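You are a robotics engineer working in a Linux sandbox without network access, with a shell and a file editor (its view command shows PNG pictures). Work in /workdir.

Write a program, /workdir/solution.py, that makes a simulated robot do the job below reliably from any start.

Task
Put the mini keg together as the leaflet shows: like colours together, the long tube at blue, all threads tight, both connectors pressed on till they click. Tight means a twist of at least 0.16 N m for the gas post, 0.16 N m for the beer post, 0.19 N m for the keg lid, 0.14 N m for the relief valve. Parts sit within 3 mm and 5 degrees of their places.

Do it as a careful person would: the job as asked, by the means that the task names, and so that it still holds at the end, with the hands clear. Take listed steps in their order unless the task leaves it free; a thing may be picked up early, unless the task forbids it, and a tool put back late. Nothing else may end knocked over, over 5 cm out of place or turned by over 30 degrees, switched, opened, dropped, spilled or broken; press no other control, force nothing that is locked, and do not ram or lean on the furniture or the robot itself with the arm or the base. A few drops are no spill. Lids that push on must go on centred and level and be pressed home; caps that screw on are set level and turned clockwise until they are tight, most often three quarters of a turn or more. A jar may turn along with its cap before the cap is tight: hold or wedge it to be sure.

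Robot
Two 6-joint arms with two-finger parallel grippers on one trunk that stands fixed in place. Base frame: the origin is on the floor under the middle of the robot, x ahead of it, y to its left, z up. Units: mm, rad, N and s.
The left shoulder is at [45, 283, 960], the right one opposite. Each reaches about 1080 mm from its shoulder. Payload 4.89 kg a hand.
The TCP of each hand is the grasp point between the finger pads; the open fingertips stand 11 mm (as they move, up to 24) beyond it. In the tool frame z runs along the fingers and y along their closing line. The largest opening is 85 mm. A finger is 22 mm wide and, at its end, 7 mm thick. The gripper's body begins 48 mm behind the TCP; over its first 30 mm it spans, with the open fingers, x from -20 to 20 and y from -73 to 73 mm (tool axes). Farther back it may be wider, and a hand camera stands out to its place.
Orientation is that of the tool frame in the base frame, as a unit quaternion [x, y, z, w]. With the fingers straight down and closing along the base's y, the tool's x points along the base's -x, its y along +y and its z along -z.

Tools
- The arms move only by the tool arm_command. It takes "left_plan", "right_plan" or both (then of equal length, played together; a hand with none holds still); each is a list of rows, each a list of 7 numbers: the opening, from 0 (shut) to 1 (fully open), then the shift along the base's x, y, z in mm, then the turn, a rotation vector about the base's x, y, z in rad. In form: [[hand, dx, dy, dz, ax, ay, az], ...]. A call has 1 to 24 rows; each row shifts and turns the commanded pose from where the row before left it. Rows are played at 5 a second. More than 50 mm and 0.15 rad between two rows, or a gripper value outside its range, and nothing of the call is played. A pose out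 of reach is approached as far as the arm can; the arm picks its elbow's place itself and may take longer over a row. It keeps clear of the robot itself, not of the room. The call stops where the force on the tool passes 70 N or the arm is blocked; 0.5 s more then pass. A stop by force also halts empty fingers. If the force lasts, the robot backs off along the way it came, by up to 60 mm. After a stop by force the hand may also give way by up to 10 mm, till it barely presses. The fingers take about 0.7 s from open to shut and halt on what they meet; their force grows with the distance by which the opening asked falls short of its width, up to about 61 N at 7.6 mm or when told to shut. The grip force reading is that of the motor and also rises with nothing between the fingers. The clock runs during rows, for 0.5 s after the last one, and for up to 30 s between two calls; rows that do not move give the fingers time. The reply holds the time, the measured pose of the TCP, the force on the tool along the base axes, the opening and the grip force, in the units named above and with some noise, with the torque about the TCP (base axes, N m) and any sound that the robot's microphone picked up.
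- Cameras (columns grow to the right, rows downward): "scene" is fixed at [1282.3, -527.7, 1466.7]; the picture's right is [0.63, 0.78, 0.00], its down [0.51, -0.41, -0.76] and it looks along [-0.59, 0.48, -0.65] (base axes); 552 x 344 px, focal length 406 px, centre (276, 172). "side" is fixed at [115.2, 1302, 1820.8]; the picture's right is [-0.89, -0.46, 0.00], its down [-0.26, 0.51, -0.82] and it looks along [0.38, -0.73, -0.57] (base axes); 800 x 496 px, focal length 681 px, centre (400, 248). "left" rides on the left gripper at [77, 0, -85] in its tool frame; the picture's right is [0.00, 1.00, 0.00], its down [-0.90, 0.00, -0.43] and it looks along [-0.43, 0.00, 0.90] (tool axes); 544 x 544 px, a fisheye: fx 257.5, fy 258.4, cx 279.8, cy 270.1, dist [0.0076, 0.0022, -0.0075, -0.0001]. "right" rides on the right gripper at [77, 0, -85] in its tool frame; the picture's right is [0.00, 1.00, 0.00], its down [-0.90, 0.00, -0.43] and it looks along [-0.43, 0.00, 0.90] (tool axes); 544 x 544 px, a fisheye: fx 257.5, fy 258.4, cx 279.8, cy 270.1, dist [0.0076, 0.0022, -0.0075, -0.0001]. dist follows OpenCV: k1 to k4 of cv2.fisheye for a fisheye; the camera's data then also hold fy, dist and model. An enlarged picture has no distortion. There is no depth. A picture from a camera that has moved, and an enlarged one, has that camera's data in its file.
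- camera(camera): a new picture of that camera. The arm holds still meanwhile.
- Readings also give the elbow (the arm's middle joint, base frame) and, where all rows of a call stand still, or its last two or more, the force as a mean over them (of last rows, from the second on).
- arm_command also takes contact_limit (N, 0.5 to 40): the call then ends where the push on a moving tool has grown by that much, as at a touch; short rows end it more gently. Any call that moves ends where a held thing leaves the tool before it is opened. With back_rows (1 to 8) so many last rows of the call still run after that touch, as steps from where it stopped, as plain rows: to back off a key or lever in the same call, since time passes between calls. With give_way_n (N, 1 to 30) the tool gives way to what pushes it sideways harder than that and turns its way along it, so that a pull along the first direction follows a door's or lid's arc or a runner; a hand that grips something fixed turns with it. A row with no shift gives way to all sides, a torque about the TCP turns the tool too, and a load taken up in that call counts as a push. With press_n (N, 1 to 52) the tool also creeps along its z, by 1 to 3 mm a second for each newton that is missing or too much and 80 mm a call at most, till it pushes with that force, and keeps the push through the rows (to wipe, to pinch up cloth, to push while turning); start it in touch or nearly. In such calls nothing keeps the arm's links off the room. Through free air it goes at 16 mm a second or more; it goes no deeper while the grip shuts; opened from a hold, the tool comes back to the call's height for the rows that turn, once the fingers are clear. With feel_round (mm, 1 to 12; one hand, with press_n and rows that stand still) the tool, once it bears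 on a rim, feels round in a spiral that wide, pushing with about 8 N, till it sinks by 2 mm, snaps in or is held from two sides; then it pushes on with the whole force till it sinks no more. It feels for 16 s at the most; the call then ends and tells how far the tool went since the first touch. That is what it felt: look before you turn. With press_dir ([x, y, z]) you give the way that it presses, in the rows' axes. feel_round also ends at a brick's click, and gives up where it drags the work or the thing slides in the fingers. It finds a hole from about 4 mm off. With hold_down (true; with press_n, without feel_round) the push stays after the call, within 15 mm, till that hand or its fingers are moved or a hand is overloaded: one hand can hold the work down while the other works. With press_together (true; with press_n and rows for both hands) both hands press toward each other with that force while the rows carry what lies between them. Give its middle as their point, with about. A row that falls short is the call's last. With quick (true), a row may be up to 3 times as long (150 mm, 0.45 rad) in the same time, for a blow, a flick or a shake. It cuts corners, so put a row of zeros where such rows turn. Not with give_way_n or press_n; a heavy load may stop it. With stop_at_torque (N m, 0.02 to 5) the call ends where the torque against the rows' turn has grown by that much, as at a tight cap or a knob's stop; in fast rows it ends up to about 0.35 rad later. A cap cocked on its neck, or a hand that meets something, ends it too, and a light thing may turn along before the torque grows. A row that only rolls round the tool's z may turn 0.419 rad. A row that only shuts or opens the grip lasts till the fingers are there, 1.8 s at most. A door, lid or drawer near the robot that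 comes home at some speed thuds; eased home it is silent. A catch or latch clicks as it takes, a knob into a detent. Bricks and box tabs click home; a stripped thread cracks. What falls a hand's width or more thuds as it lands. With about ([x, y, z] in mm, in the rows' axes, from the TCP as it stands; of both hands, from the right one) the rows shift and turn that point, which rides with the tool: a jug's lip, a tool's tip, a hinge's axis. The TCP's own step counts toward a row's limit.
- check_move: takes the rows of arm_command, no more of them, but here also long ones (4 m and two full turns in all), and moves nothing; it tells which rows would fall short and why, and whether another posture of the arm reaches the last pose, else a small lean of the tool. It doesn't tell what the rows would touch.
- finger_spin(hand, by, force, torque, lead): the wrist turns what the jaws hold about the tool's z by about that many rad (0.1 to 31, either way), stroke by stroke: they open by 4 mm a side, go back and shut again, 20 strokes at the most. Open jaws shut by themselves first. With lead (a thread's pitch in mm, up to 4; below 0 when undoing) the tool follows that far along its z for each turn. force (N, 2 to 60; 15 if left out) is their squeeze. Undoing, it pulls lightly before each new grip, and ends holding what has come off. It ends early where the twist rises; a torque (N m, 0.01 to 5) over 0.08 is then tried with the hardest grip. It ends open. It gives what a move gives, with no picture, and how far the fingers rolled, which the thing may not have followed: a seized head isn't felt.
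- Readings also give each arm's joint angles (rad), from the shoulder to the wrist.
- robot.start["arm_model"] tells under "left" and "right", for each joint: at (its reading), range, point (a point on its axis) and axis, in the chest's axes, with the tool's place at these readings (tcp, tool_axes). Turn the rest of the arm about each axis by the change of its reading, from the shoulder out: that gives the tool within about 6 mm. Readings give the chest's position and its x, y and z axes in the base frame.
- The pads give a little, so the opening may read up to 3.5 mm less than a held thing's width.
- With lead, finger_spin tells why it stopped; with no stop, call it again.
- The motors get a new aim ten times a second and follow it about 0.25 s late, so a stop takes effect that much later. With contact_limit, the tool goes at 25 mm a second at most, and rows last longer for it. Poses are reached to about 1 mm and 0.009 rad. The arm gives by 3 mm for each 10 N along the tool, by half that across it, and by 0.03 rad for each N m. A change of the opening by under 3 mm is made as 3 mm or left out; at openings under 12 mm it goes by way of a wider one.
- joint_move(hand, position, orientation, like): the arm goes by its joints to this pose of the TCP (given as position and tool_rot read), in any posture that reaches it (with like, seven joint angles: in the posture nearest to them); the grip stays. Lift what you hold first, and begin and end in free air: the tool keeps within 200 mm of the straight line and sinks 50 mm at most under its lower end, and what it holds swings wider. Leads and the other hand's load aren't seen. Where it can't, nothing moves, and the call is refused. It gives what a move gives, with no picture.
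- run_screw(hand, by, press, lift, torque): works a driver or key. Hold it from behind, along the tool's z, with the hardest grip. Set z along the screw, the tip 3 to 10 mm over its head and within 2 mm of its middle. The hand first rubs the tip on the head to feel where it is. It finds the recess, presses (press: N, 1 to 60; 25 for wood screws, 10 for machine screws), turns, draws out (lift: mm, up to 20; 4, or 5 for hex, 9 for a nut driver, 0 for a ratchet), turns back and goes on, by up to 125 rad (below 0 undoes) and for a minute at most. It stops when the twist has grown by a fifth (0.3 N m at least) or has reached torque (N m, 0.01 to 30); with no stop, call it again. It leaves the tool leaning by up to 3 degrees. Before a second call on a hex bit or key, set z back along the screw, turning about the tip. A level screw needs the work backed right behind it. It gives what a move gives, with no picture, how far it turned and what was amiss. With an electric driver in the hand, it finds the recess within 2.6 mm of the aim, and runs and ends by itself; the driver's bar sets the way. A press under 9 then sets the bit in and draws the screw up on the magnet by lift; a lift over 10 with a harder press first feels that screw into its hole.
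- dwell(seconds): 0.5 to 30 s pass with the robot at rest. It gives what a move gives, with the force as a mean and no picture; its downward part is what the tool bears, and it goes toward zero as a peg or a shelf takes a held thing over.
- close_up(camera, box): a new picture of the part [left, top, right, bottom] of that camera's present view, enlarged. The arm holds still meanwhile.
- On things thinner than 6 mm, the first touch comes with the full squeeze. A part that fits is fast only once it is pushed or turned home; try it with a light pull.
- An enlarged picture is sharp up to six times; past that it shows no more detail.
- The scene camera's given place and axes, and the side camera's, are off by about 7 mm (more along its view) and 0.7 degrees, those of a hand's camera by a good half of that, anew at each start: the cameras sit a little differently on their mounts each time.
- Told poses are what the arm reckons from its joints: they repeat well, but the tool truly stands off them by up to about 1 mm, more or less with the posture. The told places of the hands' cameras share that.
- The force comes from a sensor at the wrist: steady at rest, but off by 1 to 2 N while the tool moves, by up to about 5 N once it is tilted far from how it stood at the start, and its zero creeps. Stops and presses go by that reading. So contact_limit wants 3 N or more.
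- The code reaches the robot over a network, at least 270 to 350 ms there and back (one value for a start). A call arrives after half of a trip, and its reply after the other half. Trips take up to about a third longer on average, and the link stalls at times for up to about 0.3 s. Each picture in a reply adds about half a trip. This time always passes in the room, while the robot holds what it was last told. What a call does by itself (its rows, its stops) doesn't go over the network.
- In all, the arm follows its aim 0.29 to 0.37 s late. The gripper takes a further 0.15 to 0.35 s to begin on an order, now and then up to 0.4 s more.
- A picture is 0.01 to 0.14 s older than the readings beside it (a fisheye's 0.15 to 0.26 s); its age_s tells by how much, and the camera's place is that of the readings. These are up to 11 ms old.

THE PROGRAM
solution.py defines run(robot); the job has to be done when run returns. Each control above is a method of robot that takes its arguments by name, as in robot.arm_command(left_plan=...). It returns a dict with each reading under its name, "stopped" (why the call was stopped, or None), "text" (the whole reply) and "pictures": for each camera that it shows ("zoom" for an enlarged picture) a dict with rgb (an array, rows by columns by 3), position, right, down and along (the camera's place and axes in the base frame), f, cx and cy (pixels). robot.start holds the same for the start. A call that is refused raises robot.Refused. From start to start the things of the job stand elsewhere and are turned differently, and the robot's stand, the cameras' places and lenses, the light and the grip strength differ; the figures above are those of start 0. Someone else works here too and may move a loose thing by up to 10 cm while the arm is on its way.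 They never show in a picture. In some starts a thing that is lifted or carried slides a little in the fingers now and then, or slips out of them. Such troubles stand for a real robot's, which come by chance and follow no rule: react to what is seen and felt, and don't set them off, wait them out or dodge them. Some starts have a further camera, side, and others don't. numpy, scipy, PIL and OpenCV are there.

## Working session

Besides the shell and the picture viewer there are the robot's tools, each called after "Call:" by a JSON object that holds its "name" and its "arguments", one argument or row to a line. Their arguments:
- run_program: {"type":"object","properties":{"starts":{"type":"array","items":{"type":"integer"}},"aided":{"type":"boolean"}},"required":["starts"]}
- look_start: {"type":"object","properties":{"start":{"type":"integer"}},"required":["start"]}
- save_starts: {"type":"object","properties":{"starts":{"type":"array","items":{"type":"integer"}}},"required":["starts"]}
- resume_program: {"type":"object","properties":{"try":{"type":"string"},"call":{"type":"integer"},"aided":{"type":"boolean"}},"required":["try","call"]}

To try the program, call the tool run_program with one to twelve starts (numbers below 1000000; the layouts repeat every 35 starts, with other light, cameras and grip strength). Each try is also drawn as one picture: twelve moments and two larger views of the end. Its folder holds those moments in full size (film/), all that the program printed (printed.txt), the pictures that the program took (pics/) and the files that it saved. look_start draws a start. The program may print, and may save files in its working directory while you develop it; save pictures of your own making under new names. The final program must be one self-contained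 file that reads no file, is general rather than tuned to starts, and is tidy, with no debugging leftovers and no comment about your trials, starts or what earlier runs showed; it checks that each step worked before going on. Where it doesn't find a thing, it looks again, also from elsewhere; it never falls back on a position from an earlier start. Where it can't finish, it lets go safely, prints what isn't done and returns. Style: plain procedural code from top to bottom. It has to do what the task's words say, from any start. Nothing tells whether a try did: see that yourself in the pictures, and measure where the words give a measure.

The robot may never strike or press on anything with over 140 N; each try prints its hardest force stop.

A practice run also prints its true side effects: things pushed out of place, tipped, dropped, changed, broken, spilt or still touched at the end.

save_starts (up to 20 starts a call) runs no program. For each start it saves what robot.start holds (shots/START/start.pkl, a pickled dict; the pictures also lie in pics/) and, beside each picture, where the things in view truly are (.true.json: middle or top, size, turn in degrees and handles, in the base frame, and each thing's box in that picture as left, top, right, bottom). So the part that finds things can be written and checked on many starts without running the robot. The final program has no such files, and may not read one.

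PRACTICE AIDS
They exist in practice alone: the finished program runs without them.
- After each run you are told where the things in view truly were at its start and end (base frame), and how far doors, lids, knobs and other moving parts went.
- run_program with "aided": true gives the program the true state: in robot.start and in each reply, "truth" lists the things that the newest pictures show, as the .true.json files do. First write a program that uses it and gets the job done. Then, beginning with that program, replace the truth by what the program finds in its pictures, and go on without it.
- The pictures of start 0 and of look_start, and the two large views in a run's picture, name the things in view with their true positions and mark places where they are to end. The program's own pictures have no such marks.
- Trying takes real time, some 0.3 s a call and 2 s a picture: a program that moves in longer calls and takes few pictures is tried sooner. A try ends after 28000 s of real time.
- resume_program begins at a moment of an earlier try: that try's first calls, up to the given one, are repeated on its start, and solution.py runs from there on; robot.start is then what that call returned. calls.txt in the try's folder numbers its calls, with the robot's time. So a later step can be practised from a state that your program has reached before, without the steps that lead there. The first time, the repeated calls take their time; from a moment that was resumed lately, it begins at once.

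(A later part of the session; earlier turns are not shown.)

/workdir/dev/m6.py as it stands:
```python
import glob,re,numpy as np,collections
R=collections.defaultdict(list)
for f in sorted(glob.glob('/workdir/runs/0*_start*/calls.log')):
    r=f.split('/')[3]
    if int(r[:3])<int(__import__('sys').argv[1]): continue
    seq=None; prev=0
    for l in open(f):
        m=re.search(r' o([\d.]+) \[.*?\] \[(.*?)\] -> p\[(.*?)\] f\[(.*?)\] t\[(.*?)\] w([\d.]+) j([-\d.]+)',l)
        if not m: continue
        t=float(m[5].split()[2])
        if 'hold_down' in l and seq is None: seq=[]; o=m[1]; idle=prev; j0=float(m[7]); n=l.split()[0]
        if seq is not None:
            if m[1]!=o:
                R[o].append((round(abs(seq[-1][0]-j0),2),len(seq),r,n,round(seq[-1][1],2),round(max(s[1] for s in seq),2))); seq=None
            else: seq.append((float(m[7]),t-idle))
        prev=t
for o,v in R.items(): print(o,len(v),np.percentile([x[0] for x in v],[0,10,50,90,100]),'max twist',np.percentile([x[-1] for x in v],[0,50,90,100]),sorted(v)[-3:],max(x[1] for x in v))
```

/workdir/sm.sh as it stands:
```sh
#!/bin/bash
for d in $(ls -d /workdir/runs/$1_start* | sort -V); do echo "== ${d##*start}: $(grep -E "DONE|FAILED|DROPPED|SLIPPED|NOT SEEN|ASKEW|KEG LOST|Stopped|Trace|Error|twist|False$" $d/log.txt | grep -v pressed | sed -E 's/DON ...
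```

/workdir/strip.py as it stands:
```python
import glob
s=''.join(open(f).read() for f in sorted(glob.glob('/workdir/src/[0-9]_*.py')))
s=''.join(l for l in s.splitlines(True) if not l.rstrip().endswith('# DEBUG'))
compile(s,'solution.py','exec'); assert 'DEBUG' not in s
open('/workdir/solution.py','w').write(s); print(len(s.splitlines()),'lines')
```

Call:
{"name": "run_program", "arguments": {
  "starts": [160,161,162,163,164,165,166,167,168,169,170,171]
}}

```text
start 160: the program ran to its end; ended at 1902 s after 736 calls; force stops 0; side effects: none; picture: runs/045_start160/film.png
truly, at the start (base frame, mm): mini keg middle [767.0, -3.0, 817.0], turned -33.0 degrees; short dip tube middle [923.0, 419.0, 761.0], turned 125.0 degrees; poppet middle [763.0, 327.0, 754.0], turned 138.0 degrees; long dip tube middle [886.0, -336.0, 819.0], turned -96.0 degrees; poppet middle [728.0, -235.0, 754.0], turned 146.0 degrees; gas post middle [886.0, 303.0, 762.0], turned -120.0 degrees; gas connector middle [676.0, 420.0, 758.0], turned 95.0 degrees; beer post middle [876.0, -299.0, 762.0], turned -153.0 degrees; beer connector middle [660.0, -239.0, 756.0], turned -120.0 degrees; keg lid middle [717.0, 235.0, 761.0], turned -3.0 degrees; relief valve middle [822.0, -356.0, 762.0], turned 102.0 degrees; gas fitting board middle [780.0, 330.0, 753.0], turned -90.0 degrees; beer fitting board middle [800.0, -288.0, 762.0], turned -96.0 degrees
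truly, at the end (base frame, mm): mini keg middle [770.0, 4.0, 817.0], turned -31.0 degrees; short dip tube middle [712.0, -3.0, 875.0], turned -60.0 degrees; poppet middle [712.0, -3.0, 906.0], turned -16.0 degrees; long dip tube middle [790.0, -51.0, 826.0], turned -87.0 degrees; poppet middle [790.0, -51.0, 906.0], turned -136.0 degrees; gas post middle [712.0, -3.0, 904.0], turned -129.0 degrees; gas connector middle [717.0, 6.0, 925.0], turned -32.0 degrees; beer post middle [790.0, -51.0, 903.0], turned -175.0 degrees; beer connector middle [795.0, -42.0, 925.0], turned -31.0 degrees; keg lid middle [784.0, 28.0, 896.0], turned 5.0 degrees; relief valve middle [784.0, 28.0, 914.0], turned 145.0 degrees; kitchen scale tare button middle [365.0, -664.0, 839.0], slid to -0.0 (shut 0.0, open 2.0); kitchen scale middle [420.0, -750.0, 829.0], turned 180.0 degrees; sponge middle [660.0, -690.0, 836.0], turned 0.0 degrees
truly, parts that move: kitchen scale tare button slides from 0 (shut) to 2 (open) mm: -0 at the start, -0 to -0 on the way, -0 at the end

start 161: the program ran to its end; ended at 1775 s after 682 calls; force stops 0; side effects: none; picture: runs/045_start161/film.png
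truly, at the start (base frame, mm): mini keg middle [779.0, 9.0, 817.0], turned 150.0 degrees; short dip tube middle [830.0, 296.0, 770.0], turned -142.0 degrees; poppet middle [660.0, 261.0, 755.0], turned -41.0 degrees; long dip tube middle [870.0, -310.0, 819.0], turned -90.0 degrees; poppet middle [920.0, -346.0, 755.0], turned 3.0 degrees; gas post middle [896.0, 366.0, 762.0], turned -140.0 degrees; gas connector middle [725.0, 421.0, 759.0], turned 85.0 degrees; beer post middle [882.0, -178.0, 756.0], turned 121.0 degrees; beer connector middle [781.0, -325.0, 760.0], turned 56.0 degrees; keg lid middle [787.0, 363.0, 764.0], turned 76.0 degrees; relief valve middle [750.0, -178.0, 753.0], turned 98.0 degrees; gas fitting board middle [774.0, 335.0, 753.0], turned -97.0 degrees; beer fitting board middle [780.0, -270.0, 762.0], turned -90.0 degrees; sponge middle [660.0, -690.0, 836.0], turned 0.0 degrees
truly, at the end (base frame, mm): mini keg middle [764.0, 18.0, 817.0], turned 150.0 degrees; short dip tube middle [822.0, 26.0, 875.0], turned -19.0 degrees; long dip tube middle [743.0, 73.0, 826.0], turned -51.0 degrees; poppet middle [744.0, 73.0, 906.0], turned 33.0 degrees; gas post middle [822.0, 26.0, 904.0], turned 176.0 degrees; gas connector middle [817.0, 18.0, 925.0], turned 150.0 degrees; beer post middle [743.0, 73.0, 904.0], turned 148.0 degrees; beer connector middle [738.0, 64.0, 925.0], turned 150.0 degrees; keg lid middle [750.0, -6.0, 896.0], turned 51.0 degrees; relief valve middle [750.0, -6.0, 914.0], turned 41.0 degrees; kitchen scale tare button middle [365.0, -664.0, 839.0], slid to -0.0 (shut 0.0, open 2.0); kitchen scale middle [420.0, -750.0, 829.0], turned 180.0 degrees; sponge middle [660.0, -690.0, 836.0], turned 0.0 degrees
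truly, parts that move: kitchen scale tare button slides from 0 (shut) to 2 (open) mm: -0 at the start, -0 to -0 on the way, -0 at the end

start 162: the program ran to its end; ended at 1778 s after 663 calls; force stops 0; side effects: none; picture: runs/045_start162/film.png
truly, at the start (base frame, mm): mini keg middle [846.0, -114.0, 817.0], turned -44.0 degrees; short dip tube middle [904.0, 208.0, 770.0], turned 80.0 degrees; poppet middle [923.0, 153.0, 745.0], turned -63.0 degrees; long dip tube middle [893.0, -456.0, 819.0], turned -105.0 degrees; poppet middle [929.0, -414.0, 754.0], turned 167.0 degrees; gas post middle [707.0, 164.0, 753.0], turned -115.0 degrees; gas connector middle [705.0, 321.0, 756.0], turned 115.0 degrees; beer post middle [723.0, -266.0, 753.0], turned 82.0 degrees; beer connector middle [769.0, -360.0, 760.0], turned 122.0 degrees; keg lid middle [824.0, 213.0, 764.0], turned 88.0 degrees; relief valve middle [848.0, -383.0, 762.0], turned -148.0 degrees; beer fitting board middle [816.0, -395.0, 762.0], turned -105.0 degrees; gas fitting board middle [835.0, 253.0, 753.0], turned -93.0 degrees
truly, at the end (base frame, mm): mini keg middle [846.0, -113.0, 817.0], turned -44.0 degrees; short dip tube middle [788.0, -107.0, 875.0], turned 36.0 degrees; poppet middle [788.0, -107.0, 906.0], turned -119.0 degrees; long dip tube middle [855.0, -171.0, 826.0], turned -5.0 degrees; poppet middle [855.0, -171.0, 906.0], turned 159.0 degrees; gas post middle [788.0, -107.0, 904.0], turned 145.0 degrees; gas connector middle [795.0, -99.0, 925.0], turned -43.0 degrees; beer post middle [854.0, -171.0, 904.0], turned 169.0 degrees; beer connector middle [861.0, -164.0, 925.0], turned -45.0 degrees; keg lid middle [866.0, -93.0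, 896.0], turned 149.0 degrees; relief valve middle [866.0, -93.0, 914.0], turned 132.0 degrees; kitchen scale tare button middle [415.0, -764.0, 839.0], slid to -0.0 (shut 0.0, open 2.0)
truly, parts that move: kitchen scale tare button slides from 0 (shut) to 2 (open) mm: -0 at the start, -0 to -0 on the way, -0 at the end

start 163: the program ran to its end; ended at 1735 s after 676 calls; force stops 0; side effects: none; picture: runs/045_start163/film.png
truly, at the start (base frame, mm): mini keg middle [583.0, -500.0, 817.0], turned -156.0 degrees; short dip tube middle [900.0, -369.0, 770.0], turned 70.0 degrees; poppet middle [813.0, -403.0, 755.0], turned 124.0 degrees; long dip tube middle [449.0, -782.0, 819.0], turned -131.0 degrees; poppet middle [323.0, -695.0, 754.0], turned -80.0 degrees; gas post middle [669.0, -263.0, 754.0], turned -46.0 degrees; gas connector middle [867.0, -201.0, 756.0], turned 121.0 degrees; beer post middle [394.0, -650.0, 762.0], turned 2.0 degrees; beer connector middle [375.0, -540.0, 755.0], turned -31.0 degrees; keg lid middle [762.0, -215.0, 764.0], turned 95.0 degrees; relief valve middle [413.0, -768.0, 762.0], turned -157.0 degrees; sponge middle [15.0, -919.0, 836.0], turned -45.0 degrees; pastry ball middle [-28.0, -1061.0, 836.0], turned -4.0 degrees; pastry ball middle [-77.0, -1011.0, 836.0], turned 38.0 degrees; beer fitting board middle [408.0, -692.0, 762.0], turned -131.0 degrees
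truly, at the end (base frame, mm): mini keg middle [584.0, -500.0, 817.0], turned -157.0 degrees; short dip tube middle [612.0, -449.0, 875.0], turned -7.0 degrees; poppet middle [612.0, -450.0, 906.0], turned 116.0 degrees; long dip tube middle [527.0, -485.0, 826.0], turned -46.0 degrees; poppet middle [527.0, -485.0, 906.0], turned 13.0 degrees; gas post middle [612.0, -449.0, 904.0], turned 113.0 degrees; gas connector middle [616.0, -458.0, 925.0], turned -156.0 degrees; beer post middle [527.0, -485.0, 904.0], turned -96.0 degrees; beer connector middle [531.0, -494.0, 925.0], turned -157.0 degrees; keg lid middle [595.0, -526.0, 896.0], turned 61.0 degrees; relief valve middle [595.0, -526.0, 914.0], turned -143.0 degrees; beer fitting board middle [408.0, -692.0, 762.0], turned -131.0 degrees
truly, parts that move: pizza box left back ear turns from 90 (shut) to 0 (open) degrees: 0 at the start, 0 to 0 on the way, 0 at the end; pizza box left lid wing turns from 90 (shut) to 0 (open) degrees: 0 at the start, 0 to 0 on the way, 0 at the end; pizza box left side turns from 90 (shut) to 0 (open) degrees: 0 at the start, 0 to 0 on the way, 0 at the end; pizza box left front ear turns from 90 (shut) to 0 (open) degrees: -0 at the start, -0 to -0 on the way, -0 at the end

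start 164: the program ran to its end; ended at 1745 s after 637 calls; force stops 0; side effects: none; picture: runs/045_start164/film.png
truly, at the start (base frame, mm): mini keg middle [783.0, 39.0, 817.0], turned 45.0 degrees; short dip tube middle [780.0, 273.0, 770.0], turned -132.0 degrees; poppet middle [899.0, 223.0, 755.0], turned 15.0 degrees; long dip tube middle [870.0, -360.0, 819.0], turned -90.0 degrees; poppet middle [920.0, -399.0, 755.0], turned -162.0 degrees; gas post middle [843.0, 380.0, 753.0], turned 127.0 degrees; gas connector middle [687.0, 356.0, 760.0], turned -145.0 degrees; beer post middle [820.0, -412.0, 756.0], turned -93.0 degrees; beer connector middle [679.0, -253.0, 759.0], turned 89.0 degrees; keg lid middle [704.0, 266.0, 764.0], turned 16.0 degrees; relief valve middle [816.0, -346.0, 762.0], turned 180.0 degrees
truly, at the end (base frame, mm): mini keg middle [781.0, 41.0, 817.0], turned 46.0 degrees; short dip tube middle [775.0, -17.0, 875.0], turned -14.0 degrees; poppet middle [775.0, -17.0, 906.0], turned -9.0 degrees; long dip tube middle [839.0, 49.0, 826.0], turned 31.0 degrees; poppet middle [839.0, 49.0, 906.0], turned 163.0 degrees; gas post middle [775.0, -17.0, 904.0], turned -35.0 degrees; gas connector middle [768.0, -10.0, 925.0], turned 45.0 degrees; beer post middle [839.0, 49.0, 904.0], turned 159.0 degrees; beer connector middle [833.0, 55.0, 925.0], turned 45.0 degrees; keg lid middle [761.0, 60.0, 896.0], turned 17.0 degrees; relief valve middle [761.0, 60.0, 914.0], turned -8.0 degrees; kitchen scale tare button middle [365.0, -714.0, 839.0], slid to -0.0 (shut 0.0, open 2.0)
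truly, parts that move: kitchen scale tare button slides from 0 (shut) to 2 (open) mm: -0 at the start, -0 to -0 on the way, -0 at the end

start 165: the program ran to its end; ended at 1750 s after 633 calls; force stops 0; side effects: none; picture: runs/045_start165/film.png
truly, at the start (base frame, mm): mini keg middle [792.0, -21.0, 817.0], turned -83.0 degrees; short dip tube middle [911.0, 188.0, 761.0], turned -171.0 degrees; poppet middle [776.0, 281.0, 754.0], turned 109.0 degrees; long dip tube middle [870.0, -325.0, 819.0], turned -83.0 degrees; poppet middle [925.0, -274.0, 745.0], turned -176.0 degrees; gas post middle [689.0, 233.0, 762.0], turned -56.0 degrees; gas connector middle [639.0, 288.0, 758.0], turned -173.0 degrees; beer post middle [644.0, -304.0, 763.0], turned -118.0 degrees; beer connector middle [669.0, -361.0, 760.0], turned 36.0 degrees; keg lid middle [766.0, 188.0, 761.0], turned 156.0 degrees; relief valve middle [818.0, -287.0, 762.0], turned 126.0 degrees; gas fitting board middle [780.0, 280.0, 753.0], turned -90.0 degrees; beer fitting board middle [776.0, -296.0, 762.0], turned -83.0 degrees
truly, at the end (base frame, mm): mini keg middle [793.0, -21.0, 817.0], turned -84.0 degrees; short dip tube middle [753.0, 21.0, 875.0], turned -76.0 degrees; poppet middle [753.0, 21.0, 906.0], turned 128.0 degrees; long dip tube middle [762.0, -70.0, 826.0], turned 28.0 degrees; poppet middle [762.0, -70.0, 906.0], turned -18.0 degrees; gas post middle [752.0, 21.0, 904.0], turned -144.0 degrees; gas connector middle [762.0, 22.0, 925.0], turned -84.0 degrees; beer post middle [762.0, -70.0, 904.0], turned -79.0 degrees; beer connector middle [773.0, -69.0, 925.0], turned -83.0 degrees; keg lid middle [821.0, -17.0, 896.0],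 turned -81.0 degrees; relief valve middle [821.0, -17.0, 914.0], turned 50.0 degrees; kitchen scale tare button middle [365.0, -714.0, 839.0], slid to -0.0 (shut 0.0, open 2.0)
truly, parts that move: kitchen scale tare button slides from 0 (shut) to 2 (open) mm: -0 at the start, -0 to -0 on the way, -0 at the end

start 166: the program ran to its end; ended at 1796 s after 668 calls; force stops 0; side effects: none; picture: runs/045_start166/film.png
truly, at the start (base frame, mm): mini keg middle [804.0, 78.0, 817.0], turned -131.0 degrees; short dip tube middle [828.0, 401.0, 770.0], turned 10.0 degrees; poppet middle [920.0, 343.0, 745.0], turned 105.0 degrees; long dip tube middle [871.0, -297.0, 819.0], turned -106.0 degrees; poppet middle [765.0, -234.0, 754.0], turned 123.0 degrees; gas post middle [877.0, 279.0, 762.0], turned 87.0 degrees; gas connector middle [698.0, 287.0, 760.0], turned 35.0 degrees; beer post middle [745.0, -344.0, 753.0], turned -82.0 degrees; beer connector middle [677.0, -270.0, 760.0], turned -168.0 degrees; keg lid middle [796.0, 317.0, 764.0], turned 86.0 degrees; relief valve middle [858.0, -227.0, 762.0], turned 164.0 degrees; gas fitting board middle [761.0, 339.0, 753.0], turned -98.0 degrees
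truly, at the end (base frame, mm): mini keg middle [805.0, 78.0, 817.0], turned -132.0 degrees; short dip tube middle [809.0, 137.0, 875.0], turned -107.0 degrees; poppet middle [809.0, 136.0, 906.0], turned -67.0 degrees; long dip tube middle [748.0, 68.0, 826.0], turned 37.0 degrees; poppet middle [748.0, 68.0, 906.0], turned -36.0 degrees; gas post middle [809.0, 137.0, 904.0], turned 95.0 degrees; gas connector middle [816.0, 130.0, 925.0], turned -133.0 degrees; beer post middle [748.0, 68.0, 903.0], turned 89.0 degrees; beer connector middle [755.0, 62.0, 925.0], turned -132.0 degrees; keg lid middle [826.0, 60.0, 896.0], turned 69.0 degrees; relief valve middle [826.0, 60.0, 914.0], turned 172.0 degrees; kitchen scale tare button middle [365.0, -664.0, 839.0], slid to -0.0 (shut 0.0, open 2.0); kitchen scale middle [420.0, -750.0, 829.0], turned 180.0 degrees; sponge middle [660.0, -690.0, 836.0], turned 0.0 degrees
truly, parts that move: kitchen scale tare button slides from 0 (shut) to 2 (open) mm: -0 at the start, -0 to -0 on the way, -0 at the end

start 167: the program ran to its end; ended at 1700 s after 642 calls; force stops 0; side effects: none; picture: runs/045_start167/film.png
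truly, at the start (base frame, mm): mini keg middle [772.0, -56.0, 817.0], turned 118.0 degrees; short dip tube middle [834.0, 215.0, 770.0], turned 21.0 degrees; poppet middle [863.0, 289.0, 754.0], turned -139.0 degrees; long dip tube middle [875.0, -422.0, 819.0], turned -99.0 degrees; poppet middle [761.0, -376.0, 754.0], turned -96.0 degrees; gas post middle [686.0, 287.0, 762.0], turned -26.0 degrees; gas connector middle [659.0, 142.0, 759.0], turned -94.0 degrees; beer post middle [696.0, -345.0, 763.0], turned -127.0 degrees; beer connector middle [700.0, -467.0, 751.0], turned -76.0 degrees; keg lid middle [895.0, 134.0, 760.0], turned 24.0 degrees; relief valve middle [743.0, -285.0, 762.0], turned -178.0 degrees; beer fitting board middle [792.0, -369.0, 762.0], turned -99.0 degrees; gas fitting board middle [768.0, 217.0, 753.0], turned -84.0 degrees
truly, at the end (base frame, mm): mini keg middle [773.0, -55.0, 817.0], turned 117.0 degrees; short dip tube middle [826.0, -80.0, 875.0], turned 42.0 degrees; poppet middle [826.0, -80.0, 906.0], turned -3.0 degrees; long dip tube middle [784.0, 2.0, 826.0], turned 165.0 degrees; poppet middle [784.0, 1.0, 906.0], turned 165.0 degrees; gas post middle [826.0, -80.0, 904.0], turned 114.0 degrees; gas connector middle [817.0, -84.0, 925.0], turned 117.0 degrees; beer post middle [784.0, 2.0, 904.0], turned -117.0 degrees; beer connector middle [775.0, -3.0, 925.0], turned 118.0 degrees; keg lid middle [748.0, -68.0, 896.0], turned -33.0 degrees; relief valve middle [748.0, -68.0, 914.0], turned -158.0 degrees; kitchen scale tare button middle [365.0, -764.0, 839.0], slid to -0.0 (shut 0.0, open 2.0)
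truly, parts that move: kitchen scale tare button slides from 0 (shut) to 2 (open) mm: -0 at the start, -0 to -0 on the way, -0 at the end

start 168: the program ran to its end; ended at 1774 s after 672 calls; force stops 0; side effects: none; picture: runs/045_start168/film.png
truly, at the start (base frame, mm): mini keg middle [783.0, 13.0, 817.0], turned -114.0 degrees; short dip tube middle [904.0, 233.0, 745.0], turned -147.0 degrees; poppet middle [791.0, 255.0, 754.0], turned -155.0 degrees; long dip tube middle [870.0, -310.0, 819.0], turned -90.0 degrees; poppet middle [780.0, -216.0, 754.0], turned -27.0 degrees; gas post middle [777.0, 359.0, 762.0], turned -50.0 degrees; gas connector middle [811.0, 300.0, 760.0], turned -158.0 degrees; beer post middle [870.0, -178.0, 756.0], turned 103.0 degrees; beer connector middle [668.0, -280.0, 760.0], turned -20.0 degrees; keg lid middle [695.0, 239.0, 761.0], turned -109.0 degrees; relief valve middle [665.0, -220.0, 762.0], turned -8.0 degrees; gas fitting board middle [799.0, 335.0, 753.0], turned -83.0 degrees; beer fitting board middle [780.0, -270.0, 762.0], turned -90.0 degrees
truly, at the end (base frame, mm): mini keg middle [782.0, 18.0, 817.0], turned -117.0 degrees; short dip tube middle [771.0, 75.0, 875.0], turned -101.0 degrees; poppet middle [771.0, 75.0, 906.0], turned -41.0 degrees; long dip tube middle [729.0, -7.0, 826.0], turned 97.0 degrees; poppet middle [729.0, -6.0, 906.0], turned -173.0 degrees; gas post middle [771.0, 75.0, 904.0], turned 90.0 degrees; gas connector middle [780.0, 71.0, 925.0], turned -116.0 degrees; beer post middle [729.0, -7.0, 904.0], turned -54.0 degrees; beer connector middle [738.0, -11.0, 925.0], turned -117.0 degrees; keg lid middle [807.0, 5.0, 896.0], turned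 -118.0 degrees; relief valve middle [807.0, 5.0, 914.0], turned -129.0 degrees; kitchen scale tare button middle [365.0, -664.0, 839.0], slid to -0.0 (shut 0.0, open 2.0); kitchen scale middle [420.0, -750.0, 829.0], turned 180.0 degrees; sponge middle [660.0, -690.0, 836.0], turned 0.0 degrees
truly, parts that move: kitchen scale tare button slides from 0 (shut) to 2 (open) mm: -0 at the start, -0 to -0 on the way, -0 at the end

start 169: the program ran to its end; ended at 1839 s after 709 calls; force stops 0; side effects: none; picture: runs/045_start169/film.png
truly, at the start (base frame, mm): mini keg middle [752.0, 60.0, 817.0], turned 115.0 degrees; short dip tube middle [895.0, 276.0, 770.0], turned 148.0 degrees; poppet middle [743.0, 315.0, 754.0], turned 10.0 degrees; long dip tube middle [870.0, -310.0, 819.0], turned -90.0 degrees; poppet middle [718.0, -219.0, 754.0], turned 83.0 degrees; gas post middle [772.0, 384.0, 763.0], turned 50.0 degrees; gas connector middle [785.0, 244.0, 760.0], turned -146.0 degrees; beer post middle [932.0, -205.0, 753.0], turned -14.0 degrees; beer connector middle [718.0, -286.0, 760.0], turned 110.0 degrees; keg lid middle [670.0, 261.0, 764.0], turned -44.0 degrees; relief valve middle [781.0, -219.0, 762.0], turned 38.0 degrees; gas fitting board middle [787.0, 311.0, 753.0], turned -92.0 degrees; beer fitting board middle [780.0, -270.0, 762.0], turned -90.0 degrees
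truly, at the end (base frame, mm): mini keg middle [752.0, 60.0, 817.0], turned 114.0 degrees; short dip tube middle [804.0, 33.0, 875.0], turned -60.0 degrees; poppet middle [804.0, 33.0, 906.0], turned 151.0 degrees; long dip tube middle [766.0, 117.0, 826.0], turned -70.0 degrees; poppet middle [767.0, 117.0, 906.0], turned -163.0 degrees; gas post middle [804.0, 33.0, 903.0], turned -133.0 degrees; gas connector middle [795.0, 29.0, 925.0], turned 113.0 degrees; beer post middle [766.0, 117.0, 904.0], turned -80.0 degrees; beer connector middle [757.0, 113.0, 925.0], turned 113.0 degrees; keg lid middle [727.0, 49.0, 896.0], turned -54.0 degrees; relief valve middle [727.0, 49.0, 914.0], turned 51.0 degrees; kitchen scale tare button middle [365.0, -664.0, 839.0], slid to -0.0 (shut 0.0, open 2.0); kitchen scale middle [420.0, -750.0, 829.0], turned 180.0 degrees; sponge middle [660.0, -690.0, 836.0], turned 0.0 degrees
truly, parts that move: kitchen scale tare button slides from 0 (shut) to 2 (open) mm: -0 at the start, -0 to -0 on the way, -0 at the end

start 170: the program ran to its end; ended at 1797 s after 659 calls; force stops 0; side effects: none; picture: runs/045_start170/film.png
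truly, at the start (base frame, mm): mini keg middle [808.0, 72.0, 817.0], turned -7.0 degrees; short dip tube middle [909.0, 423.0, 770.0], turned -169.0 degrees; poppet middle [786.0, 374.0, 754.0], turned 14.0 degrees; long dip tube middle [880.0, -300.0, 819.0], turned -88.0 degrees; poppet middle [653.0, -165.0, 745.0], turned -176.0 degrees; gas post middle [689.0, 294.0, 762.0], turned 8.0 degrees; gas connector middle [688.0, 438.0, 757.0], turned 140.0 degrees; beer post middle [881.0, -354.0, 757.0], turned -87.0 degrees; beer connector middle [643.0, -289.0, 754.0], turned -122.0 degrees; keg lid middle [860.0, 253.0, 761.0], turned -100.0 degrees; relief valve middle [922.0, -363.0, 753.0], turned -11.0 degrees; gas fitting board middle [814.0, 349.0, 753.0], turned -92.0 degrees; beer fitting board middle [788.0, -263.0, 762.0], turned -88.0 degrees
truly, at the end (base frame, mm): mini keg middle [790.0, 88.0, 817.0], turned -8.0 degrees; short dip tube middle [739.0, 59.0, 875.0], turned 41.0 degrees; poppet middle [739.0, 59.0, 906.0], turned -35.0 degrees; long dip tube middle [830.0, 46.0, 826.0], turned 70.0 degrees; poppet middle [830.0, 45.0, 906.0], turned -13.0 degrees; gas post middle [739.0, 59.0, 904.0], turned 88.0 degrees; gas connector middle [741.0, 69.0, 925.0], turned -9.0 degrees; beer post middle [830.0, 46.0, 904.0], turned -89.0 degrees; beer connector middle [832.0, 55.0, 925.0], turned -8.0 degrees; keg lid middle [794.0, 116.0, 896.0], turned -51.0 degrees; relief valve middle [794.0, 116.0, 914.0], turned -27.0 degrees; kitchen scale tare button middle [365.0, -664.0, 839.0], slid to -0.0 (shut 0.0, open 2.0); kitchen scale middle [420.0, -750.0, 829.0], turned 180.0 degrees; sponge middle [660.0, -690.0, 836.0], turned 0.0 degrees
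truly, parts that move: kitchen scale tare button slides from 0 (shut) to 2 (open) mm: -0 at the start, -0 to -0 on the way, -0 at the end; pizza box lid turns from 90 (shut) to 0 (open) degrees: 0 at the start, 0 to 0 on the way, 0 at the end; pizza box back wall turns from 90 (shut) to 0 (open) degrees: -0 at the start, -0 to -0 on the way, -0 at the end; pizza box left lid wing turns from 90 (shut) to 0 (open) degrees: 0 at the start, 0 to 0 on the way, 0 at the end; pizza box left back ear turns from 90 (shut) to 0 (open) degrees: 0 at the start, 0 to 0 on the way, 0 at the end; pizza box left front ear turns from 90 (shut) to 0 (open) degrees: -0 at the start, -0 to -0 on the way, -0 at the end; pizza box inner wall turns from 90 (shut) to 0 (open) degrees: 0 at the start, 0 to 0 on the way, 0 at the end

start 171: the program ran to its end; ended at 1802 s after 714 calls; force stops 0; side effects: none; picture: runs/045_start171/film.png
truly, at the start (base frame, mm): mini keg middle [644.0, -515.0, 817.0], turned -37.0 degrees; short dip tube middle [910.0, -303.0, 770.0], turned 179.0 degrees; poppet middle [823.0, -283.0, 754.0], turned 65.0 degrees; long dip tube middle [439.0, -776.0, 819.0], turned -137.0 degrees; poppet middle [417.0, -525.0, 755.0], turned -150.0 degrees; gas post middle [887.0, -256.0, 762.0], turned 107.0 degrees; gas connector middle [784.0, -92.0, 753.0], turned 140.0 degrees; beer post middle [507.0, -799.0, 753.0], turned -2.0 degrees; beer connector middle [280.0, -621.0, 758.0], turned 103.0 degrees; keg lid middle [950.0, -220.0, 764.0], turned -52.0 degrees; relief valve middle [370.0, -567.0, 762.0], turned -45.0 degrees; sponge middle [50.0, -884.0, 836.0], turned -45.0 degrees; pastry ball middle [7.0, -1025.0, 836.0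], turned -4.0 degrees; pastry ball middle [-42.0, -976.0, 836.0], turned 38.0 degrees; pestle middle [-183.0, -948.0, 890.0], turned -45.0 degrees
truly, at the end (base frame, mm): mini keg middle [646.0, -515.0, 817.0], turned -37.0 degrees; short dip tube middle [588.0, -516.0, 875.0], turned 92.0 degrees; poppet middle [588.0, -516.0, 906.0], turned -92.0 degrees; long dip tube middle [661.0, -572.0, 826.0], turned -104.0 degrees; poppet middle [661.0, -572.0, 906.0], turned -157.0 degrees; gas post middle [588.0, -516.0, 904.0], turned 87.0 degrees; gas connector middle [594.0, -509.0, 925.0], turned -38.0 degrees; beer post middle [661.0, -572.0, 904.0], turned 75.0 degrees; beer connector middle [667.0, -564.0, 925.0], turned -37.0 degrees; keg lid middle [663.0, -493.0, 896.0], turned 49.0 degrees; relief valve middle [663.0, -493.0, 914.0], turned -33.0 degrees; beer fitting board middle [407.0, -683.0, 762.0], turned -137.0 degrees
truly, parts that move: pizza box left back ear turns from 90 (shut) to 0 (open) degrees: 0 at the start, 0 to 0 on the way, 0 at the end; pizza box left lid wing turns from 90 (shut) to 0 (open) degrees: 0 at the start, 0 to 0 on the way, 0 at the end; pizza box left side turns from 90 (shut) to 0 (open) degrees: 0 at the start, 0 to 0 on the way, 0 at the end; kitchen scale tare button slides from 0 (shut) to 2 (open) mm: -0 at the start, -0 to -0 on the way, -0 at the end
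```

```bash
cd /workdir; ./sm.sh 045; python3 dev/m6.py 45; cat runs/045_start*/calls.log | grep " finge " | sed -E 's/.*lead: ([0-9.]+).*rolled: ([0-9.]+) \| strokes: ([0-9]+)(.*)/\1 \2 \3 \4/' | sort | uniq -c | sort -rn; grep -h "pressed" runs/045_start*/log.txt | sort | uniq -c
```

```text
== 160: +stub;+ltub;+gpop;+bpop; SET FAILED; DROPPED; SET FAILED; DROPPED;stage;t0.28 24;+gpos;t0.48 28;+bpos;t0.33 20;+l;t0.24 21;+v;+gcon;+bcon;
== 161: +stub;+ltub;+gpop;+bpop; TAKE FAILED;t0.31 40;+gpos;t0.29 21;+bpos;t0.34 22;+l;t0.24 23;+v;+gcon;+bcon;
== 162: +stub;+ltub;stage; TAKE FAILED; DROPPED;stage;+gpop;+bpop; SLIPPED;t0.28 24;+gpos;t0.28 24;+bpos;t0.34 20;+l;t0.24 23;+v;+gcon;+bcon;
== 163: +stub;+ltub;stage;+gpop;+bpop; SET FAILED; DROPPED;t0.28 15;+gpos;t0.3 37;+bpos; TAKE FAILED; DROPPED;t0.33 33;+l;t0.25 19;+v;+gcon;+bcon;
== 164: +stub;+ltub;+gpop;+bpop;t0.28 25;+gpos;t0.3 25;+bpos; SET FAILED; SET FAILED; DROPPED;t0.33 17;+l;t0.26 28;+v;+gcon;+bcon;
== 165: +stub;+ltub;stage;stage;+gpop;+bpop;t0.29 19;+gpos;t0.29 18;+bpos;t0.33 16;+l;t0.24 19;+v;+gcon;+bcon;
== 166: +stub;+ltub;stage; TAKE FAILED;stage;+gpop;+bpop;t0.28 30;+gpos;t0.44 29;+bpos;t0.35 18;+l;t0.25 15;+v;+gcon;+bcon;
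== 167: +stub;+ltub;stage;+gpop;+bpop;t0.3 23;+gpos;t0.29 47;+bpos;t0.33 21;+l;t0.24 18;+v;+gcon;+bcon;
== 168: +stub;+ltub;+gpop;+bpop;t0.29 22;+gpos;t0.29 38;+bpos;t0.36 21;+l; SLIPPED; SET FAILED;t0.25 18;+v; SLIPPED;+gcon;+bcon;
== 169: +stub;+ltub;stage; SET FAILED; SET FAILED; DROPPED;+gpop;+bpop;t0.28 32;+gpos;t0.31 22;+bpos;t0.35 19;+l;t0.27 33;+v; TAKE FAILED; DROPPED;+gcon;+bcon;
== 170: +stub;+ltub;+gpop;+bpop; SET FAILED;t0.28 28;+gpos;t0.28 25;+bpos;t0.35 20;+l;t0.24 27;+v;+gcon;+bcon;
== 171: +stub;+ltub;stage;+gpop;+bpop; SET FAILED; DROPPED;t0.29 42;+gpos;t0.29 50;+bpos;t0.35 22;+l; SLIPPED; SET FAILED;t0.24 29;+v;+gcon;stage;+bcon;
15.4 24 [1.48  1.51  1.79  1.956 3.44 ] max twist [0.26  0.305 0.365 0.56 ] [(1.98, 52, '045_start171', '385', 0.29, 0.31), (2.23, 49, '045_start167', '348', 0.31, 0.32), (3.44, 40, '045_start168', '363', 0.27, 0.27)] 52
45.8 12 [1.44  1.491 1.54  1.58  1.68 ] max twist [0.33 0.35 0.36 0.36] [(1.58, 24, '045_start161', '459', 0.35, 0.35), (1.58, 24, '045_start171', '485', 0.35, 0.35), (1.68, 35, '045_start163', '464', 0.32, 0.35)] 35
13.2 12 [1.53  1.536 1.645 1.737 1.74 ] max twist [0.23  0.25  0.323 0.34 ] [(1.71, 17, '045_start166', '542', 0.27, 0.34), (1.74, 31, '045_start171', '557', 0.21, 0.25), (1.74, 35, '045_start169', '555', 0.27, 0.33)] 35
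     23 1.5 17.209 7 
     12 2.0 17.209 7 
     12 1.25 17.209 7 
      1 1.5 15.202 7 
     24   pressed 15 False
     11   pressed 28 False
     13   pressed 28 True
      3   pressed 38 False
      8   pressed 38 True
      3   pressed 45 True
```

View /workdir/runs/045_start161/film.png

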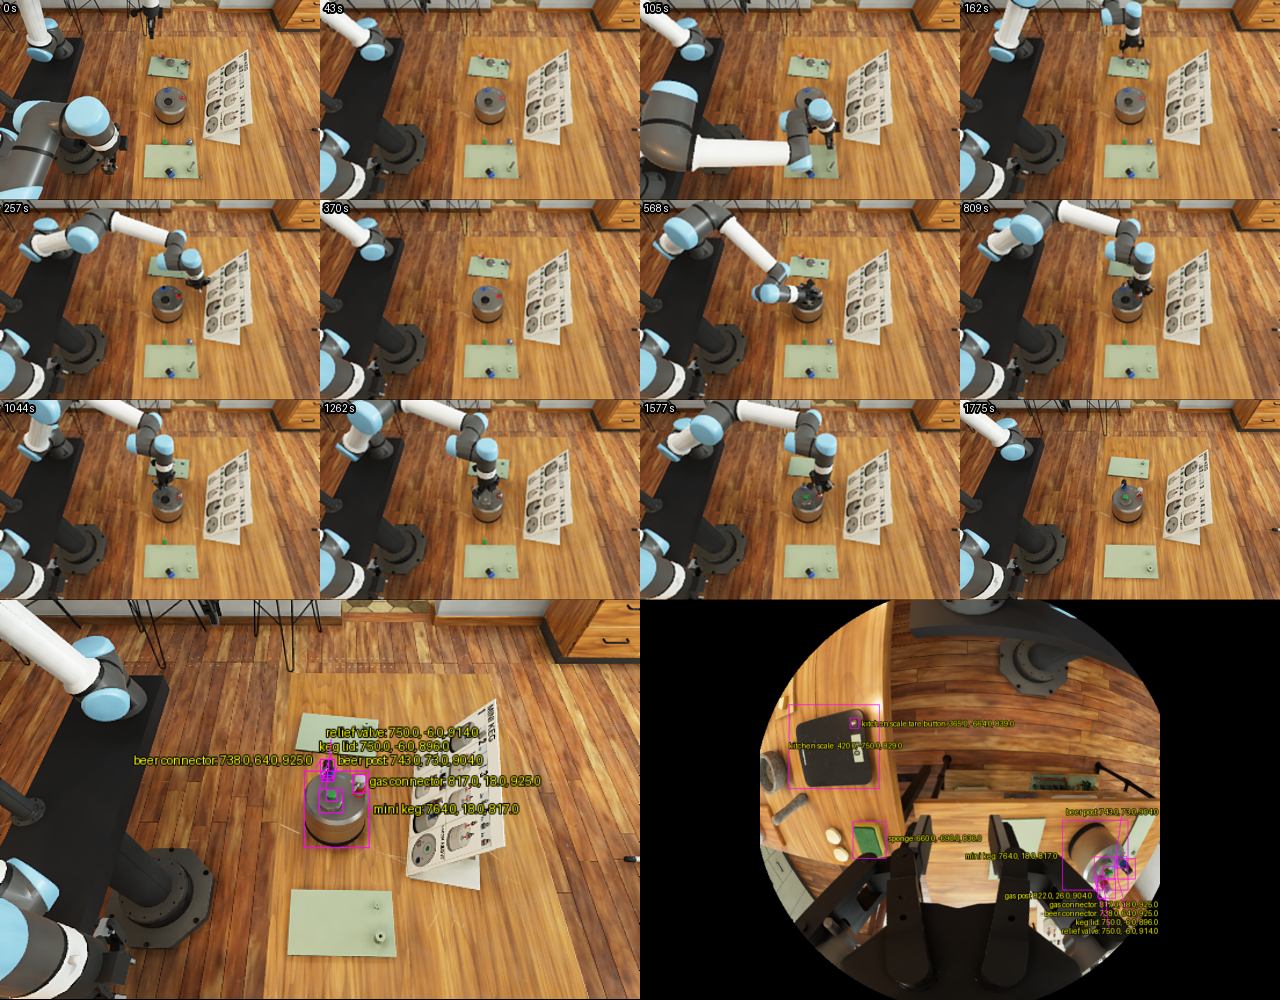

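```bash
cd /workdir; for r in 160 162 163 164 169 171; do echo "== $r"; grep -n -B5 "DROPPED" runs/045_start$r/log.txt | cut -c1-150; grep -E "thud|leaves|left the|slipp" runs/045_start$r/calls.log | sed -E 's/ f\[.*t\[[^]]*\]//' | cut -c1-230; done
```

```text
== 160
78-  still there gas post 0.41 1.0
79-  gripped gas post 16.7 [0.7, -0.2, -0.1] [-0.06  0.11  0.04]
80-  in hand gas post 0.44 0.44 [0.89 0.77 1.31] [-0.06  1.08 -0.34] 1.1
81-  setting 2.4 78.56702226329665
82-  SET FAILED
83:  DROPPED
--
109-  still there beer post 0.45 0.76
110-  gripped beer post 25.1 [0.8, 0.5, 0.8] [-0.14  0.25  0.05]
111-  in hand beer post 0.45 0.45 [1.   0.1  0.81] [-0.    0.22 -0.  ] 0.3
112-  setting 1.6 61.95911792589082
113-  SET FAILED
114:  DROPPED
255 558.6 arm_c l x24 o8.0 [-111.3 -143.4 81.1] [ 0.92 0.06 -2.68] -> p[883.9 263.6 843.2] w7.6 j2.11 stopped in row 5 (left hand): the held thing left the tool; the commanded pose is now the measured one
345 744.2 arm_c r x24 o18.4 [-75. 140.5 121.2] [-0.47 2.11 -2.1 ] -> p[814.9 -184.1 836.8] w16.5 j-0.48 stopped in row 15 (right hand): the held thing left the tool; the commanded pose is now the measured one
== 162
61-  inspect beer poppet [np.float64(0.23), np.float64(0.01)] 0.35 [ 927.68 -413.54  752.49] -1.5
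62-  plan right 55 9.4 2.8 True
63-  still there beer poppet 0.41 1.0
64-  gripped beer poppet 9.2 [-1.4, -0.3, 2.8] [-0.25 -0.26 -0.09]
65-  TAKE FAILED
66:  DROPPED
211 474.5 arm_c r x8 o0.4 [ 0. 0. 50.] [0. 0. 0.] -> p[930.1 -401.2 825.3] w0.0 j1.84 stopped in row 8 (right hand): the held thing left the tool; the commanded pose is now the measured one
== 163
77-  still there gas post 0.47 1.0
78-  gripped gas post 25.5 [-0.1, -0.8, 0.7] [-0.26  0.53  0.22]
79-  in hand gas post 0.49 0.49 [0.05 0.05 0.01] [0.26 0.28 0.48] 0.4
80-  setting 1.5 61.68969808060595
81-  SET FAILED
82:  DROPPED
--
117-  inspect lid [np.float64(0.22)] 0.27 [ 762.93 -215.85  763.58] -0.7
118-  plan right 0 57.8 0.7 True
119-  still there lid 0.31 1.0
120-  gripped lid 58.0 [-0.1, -1.0, 0.7] [ 0.28  0.34 -0.26]
121-  TAKE FAILED
122:  DROPPED
245 547.2 arm_c r x24 o18.4 [ 141.5 -141.3 106.2] [ 0.17 1.93 -2.42] -> p[779.7 -380.9 871.7] w18.8 j-1.19 stopped in row 13 (right hand): the held thing left the tool; the commanded pose is now the measured one
424 1063.6 arm_c r x8 o48.8 [ 0. 0. 50.] [0. 0. 0.] -> p[762.6 -215.5 825.2] w49.2 j0.14 stopped in row 8 (right hand): the held thing left the tool; the commanded pose is now the measured one
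== 164
103-  gripped lid 57.9 [-0.1, 0.3, 0.5] [0.52 0.15 0.62]
104-  in hand lid 0.37 0.36 [0.44 0.06 0.31] [-0.12  0.33 -0.  ] 0.4
105-  setting 0.6 -0.2973427074056861
106-  SET FAILED
107-  SET FAILED
108:  DROPPED
385 1027.0 arm_c l x21 o48.8 [ 65.5 -185.5 120.8] [ 0. -0.01 -0.28] -> p[818.1 194.0 878.3] w49.2 j0.05 stopped in row 5 (left hand): the held thing left the tool; the commanded pose is now the measured one
== 169
64-  gripped beer poppet 9.2 [-0.4, -1.1, -0.8] [ 0.1  -0.4  -0.59]
65-  in hand beer poppet 0.29 0.3 [ 0.02 -0.12  0.01] [0.13 0.01 0.19] 0.0
66-  setting 2.8 55.057842824963174
67-  SET FAILED
68-  SET FAILED
69:  DROPPED
--
155-  inspect gas connector [np.float64(0.21)] 0.27 [793.81 247.2  762.28] -1.6
156-  plan left 62 31 0.6 True
157-  still there gas connector 0.29 1.0
158-  gripped gas connector 30.8 [-0.7, 0.7, -0.5] [0.14 0.17 0.01]
159-  TAKE FAILED
160:  DROPPED
211 483.1 arm_c r x24 o0.4 [ 35.3 411.5 146.9] [-1.58 -0.78 1.4 ] -> p[836.3 -203.9 844.4] w0.0 j-1.46 stopped in row 5 (right hand): the held thing left the tool; the commanded pose is now the measured one
607 1599.9 arm_c l x8 o22.0 [ 0. 0. 50.] [0. 0. 0.] -> p[795.8 254.8 823.6] w19.6 j2.14 stopped in row 6 (left hand): the held thing left the tool; the commanded pose is now the measured one
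== 171
89-  still there beer post 0.38 1.0
90-  gripped beer post 27.3 [-1.2, 0.1, 1.0] [ 0.14 -0.08 -0.53]
91-  in hand beer post 0.32 0.32 [ 1.09 -0.2   0.78] [-0.01 -0.13 -0.02] -0.0
92-  setting 1.3 54.92914366098394
93-  SET FAILED
94:  DROPPED
275 603.1 arm_c r x24 o18.4 [176.7 225.6 156. ] [0.84 1.66 1.65] -> p[598.2 -736.4 857.6] w16.1 j0.36 stopped in row 6 (right hand): the held thing left the tool; the commanded pose is now the measured one
```

```bash
cd /workdir; python3 strip.py; cp solution.py dev/sol_046.py; grep -nE '("""|#).*\b([Ss]tarts?|runs?|trial|tries|earlier|practice|debug|truth|test)\b' solution.py | cut -c1-170; grep -nE "open\(|pickle|truth|keep\(|tell\(|save_cell|import " solution.py; python3 - <<'E'
import symtable,builtins
s=open('/workdir/solution.py').read(); t=symtable.symtable(s,'s','exec'); top={x.get_name() for x in t.get_symbols() if x.is_assigned() or x.is_imported() or x.is_namespace()}|set(dir(builtins))
def walk(t):
    for x in t.get_symbols():
        if x.is_global() and x.is_referenced() and x.get_name() not in top: print('undefined',t.get_name(),x.get_name())
    for c in t.get_children(): walk(c)
walk(t); print('names ok')
E
```

```text
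2348 lines
98:    """A round body. Rows run from bottom to top: height, radius, paint up to the next row."""
6:import collections
7:import itertools
9:import cv2
10:import numpy as np
11:from scipy import ndimage
12:from scipy.spatial import cKDTree
13:from scipy.spatial.transform import Rotation
names ok
```

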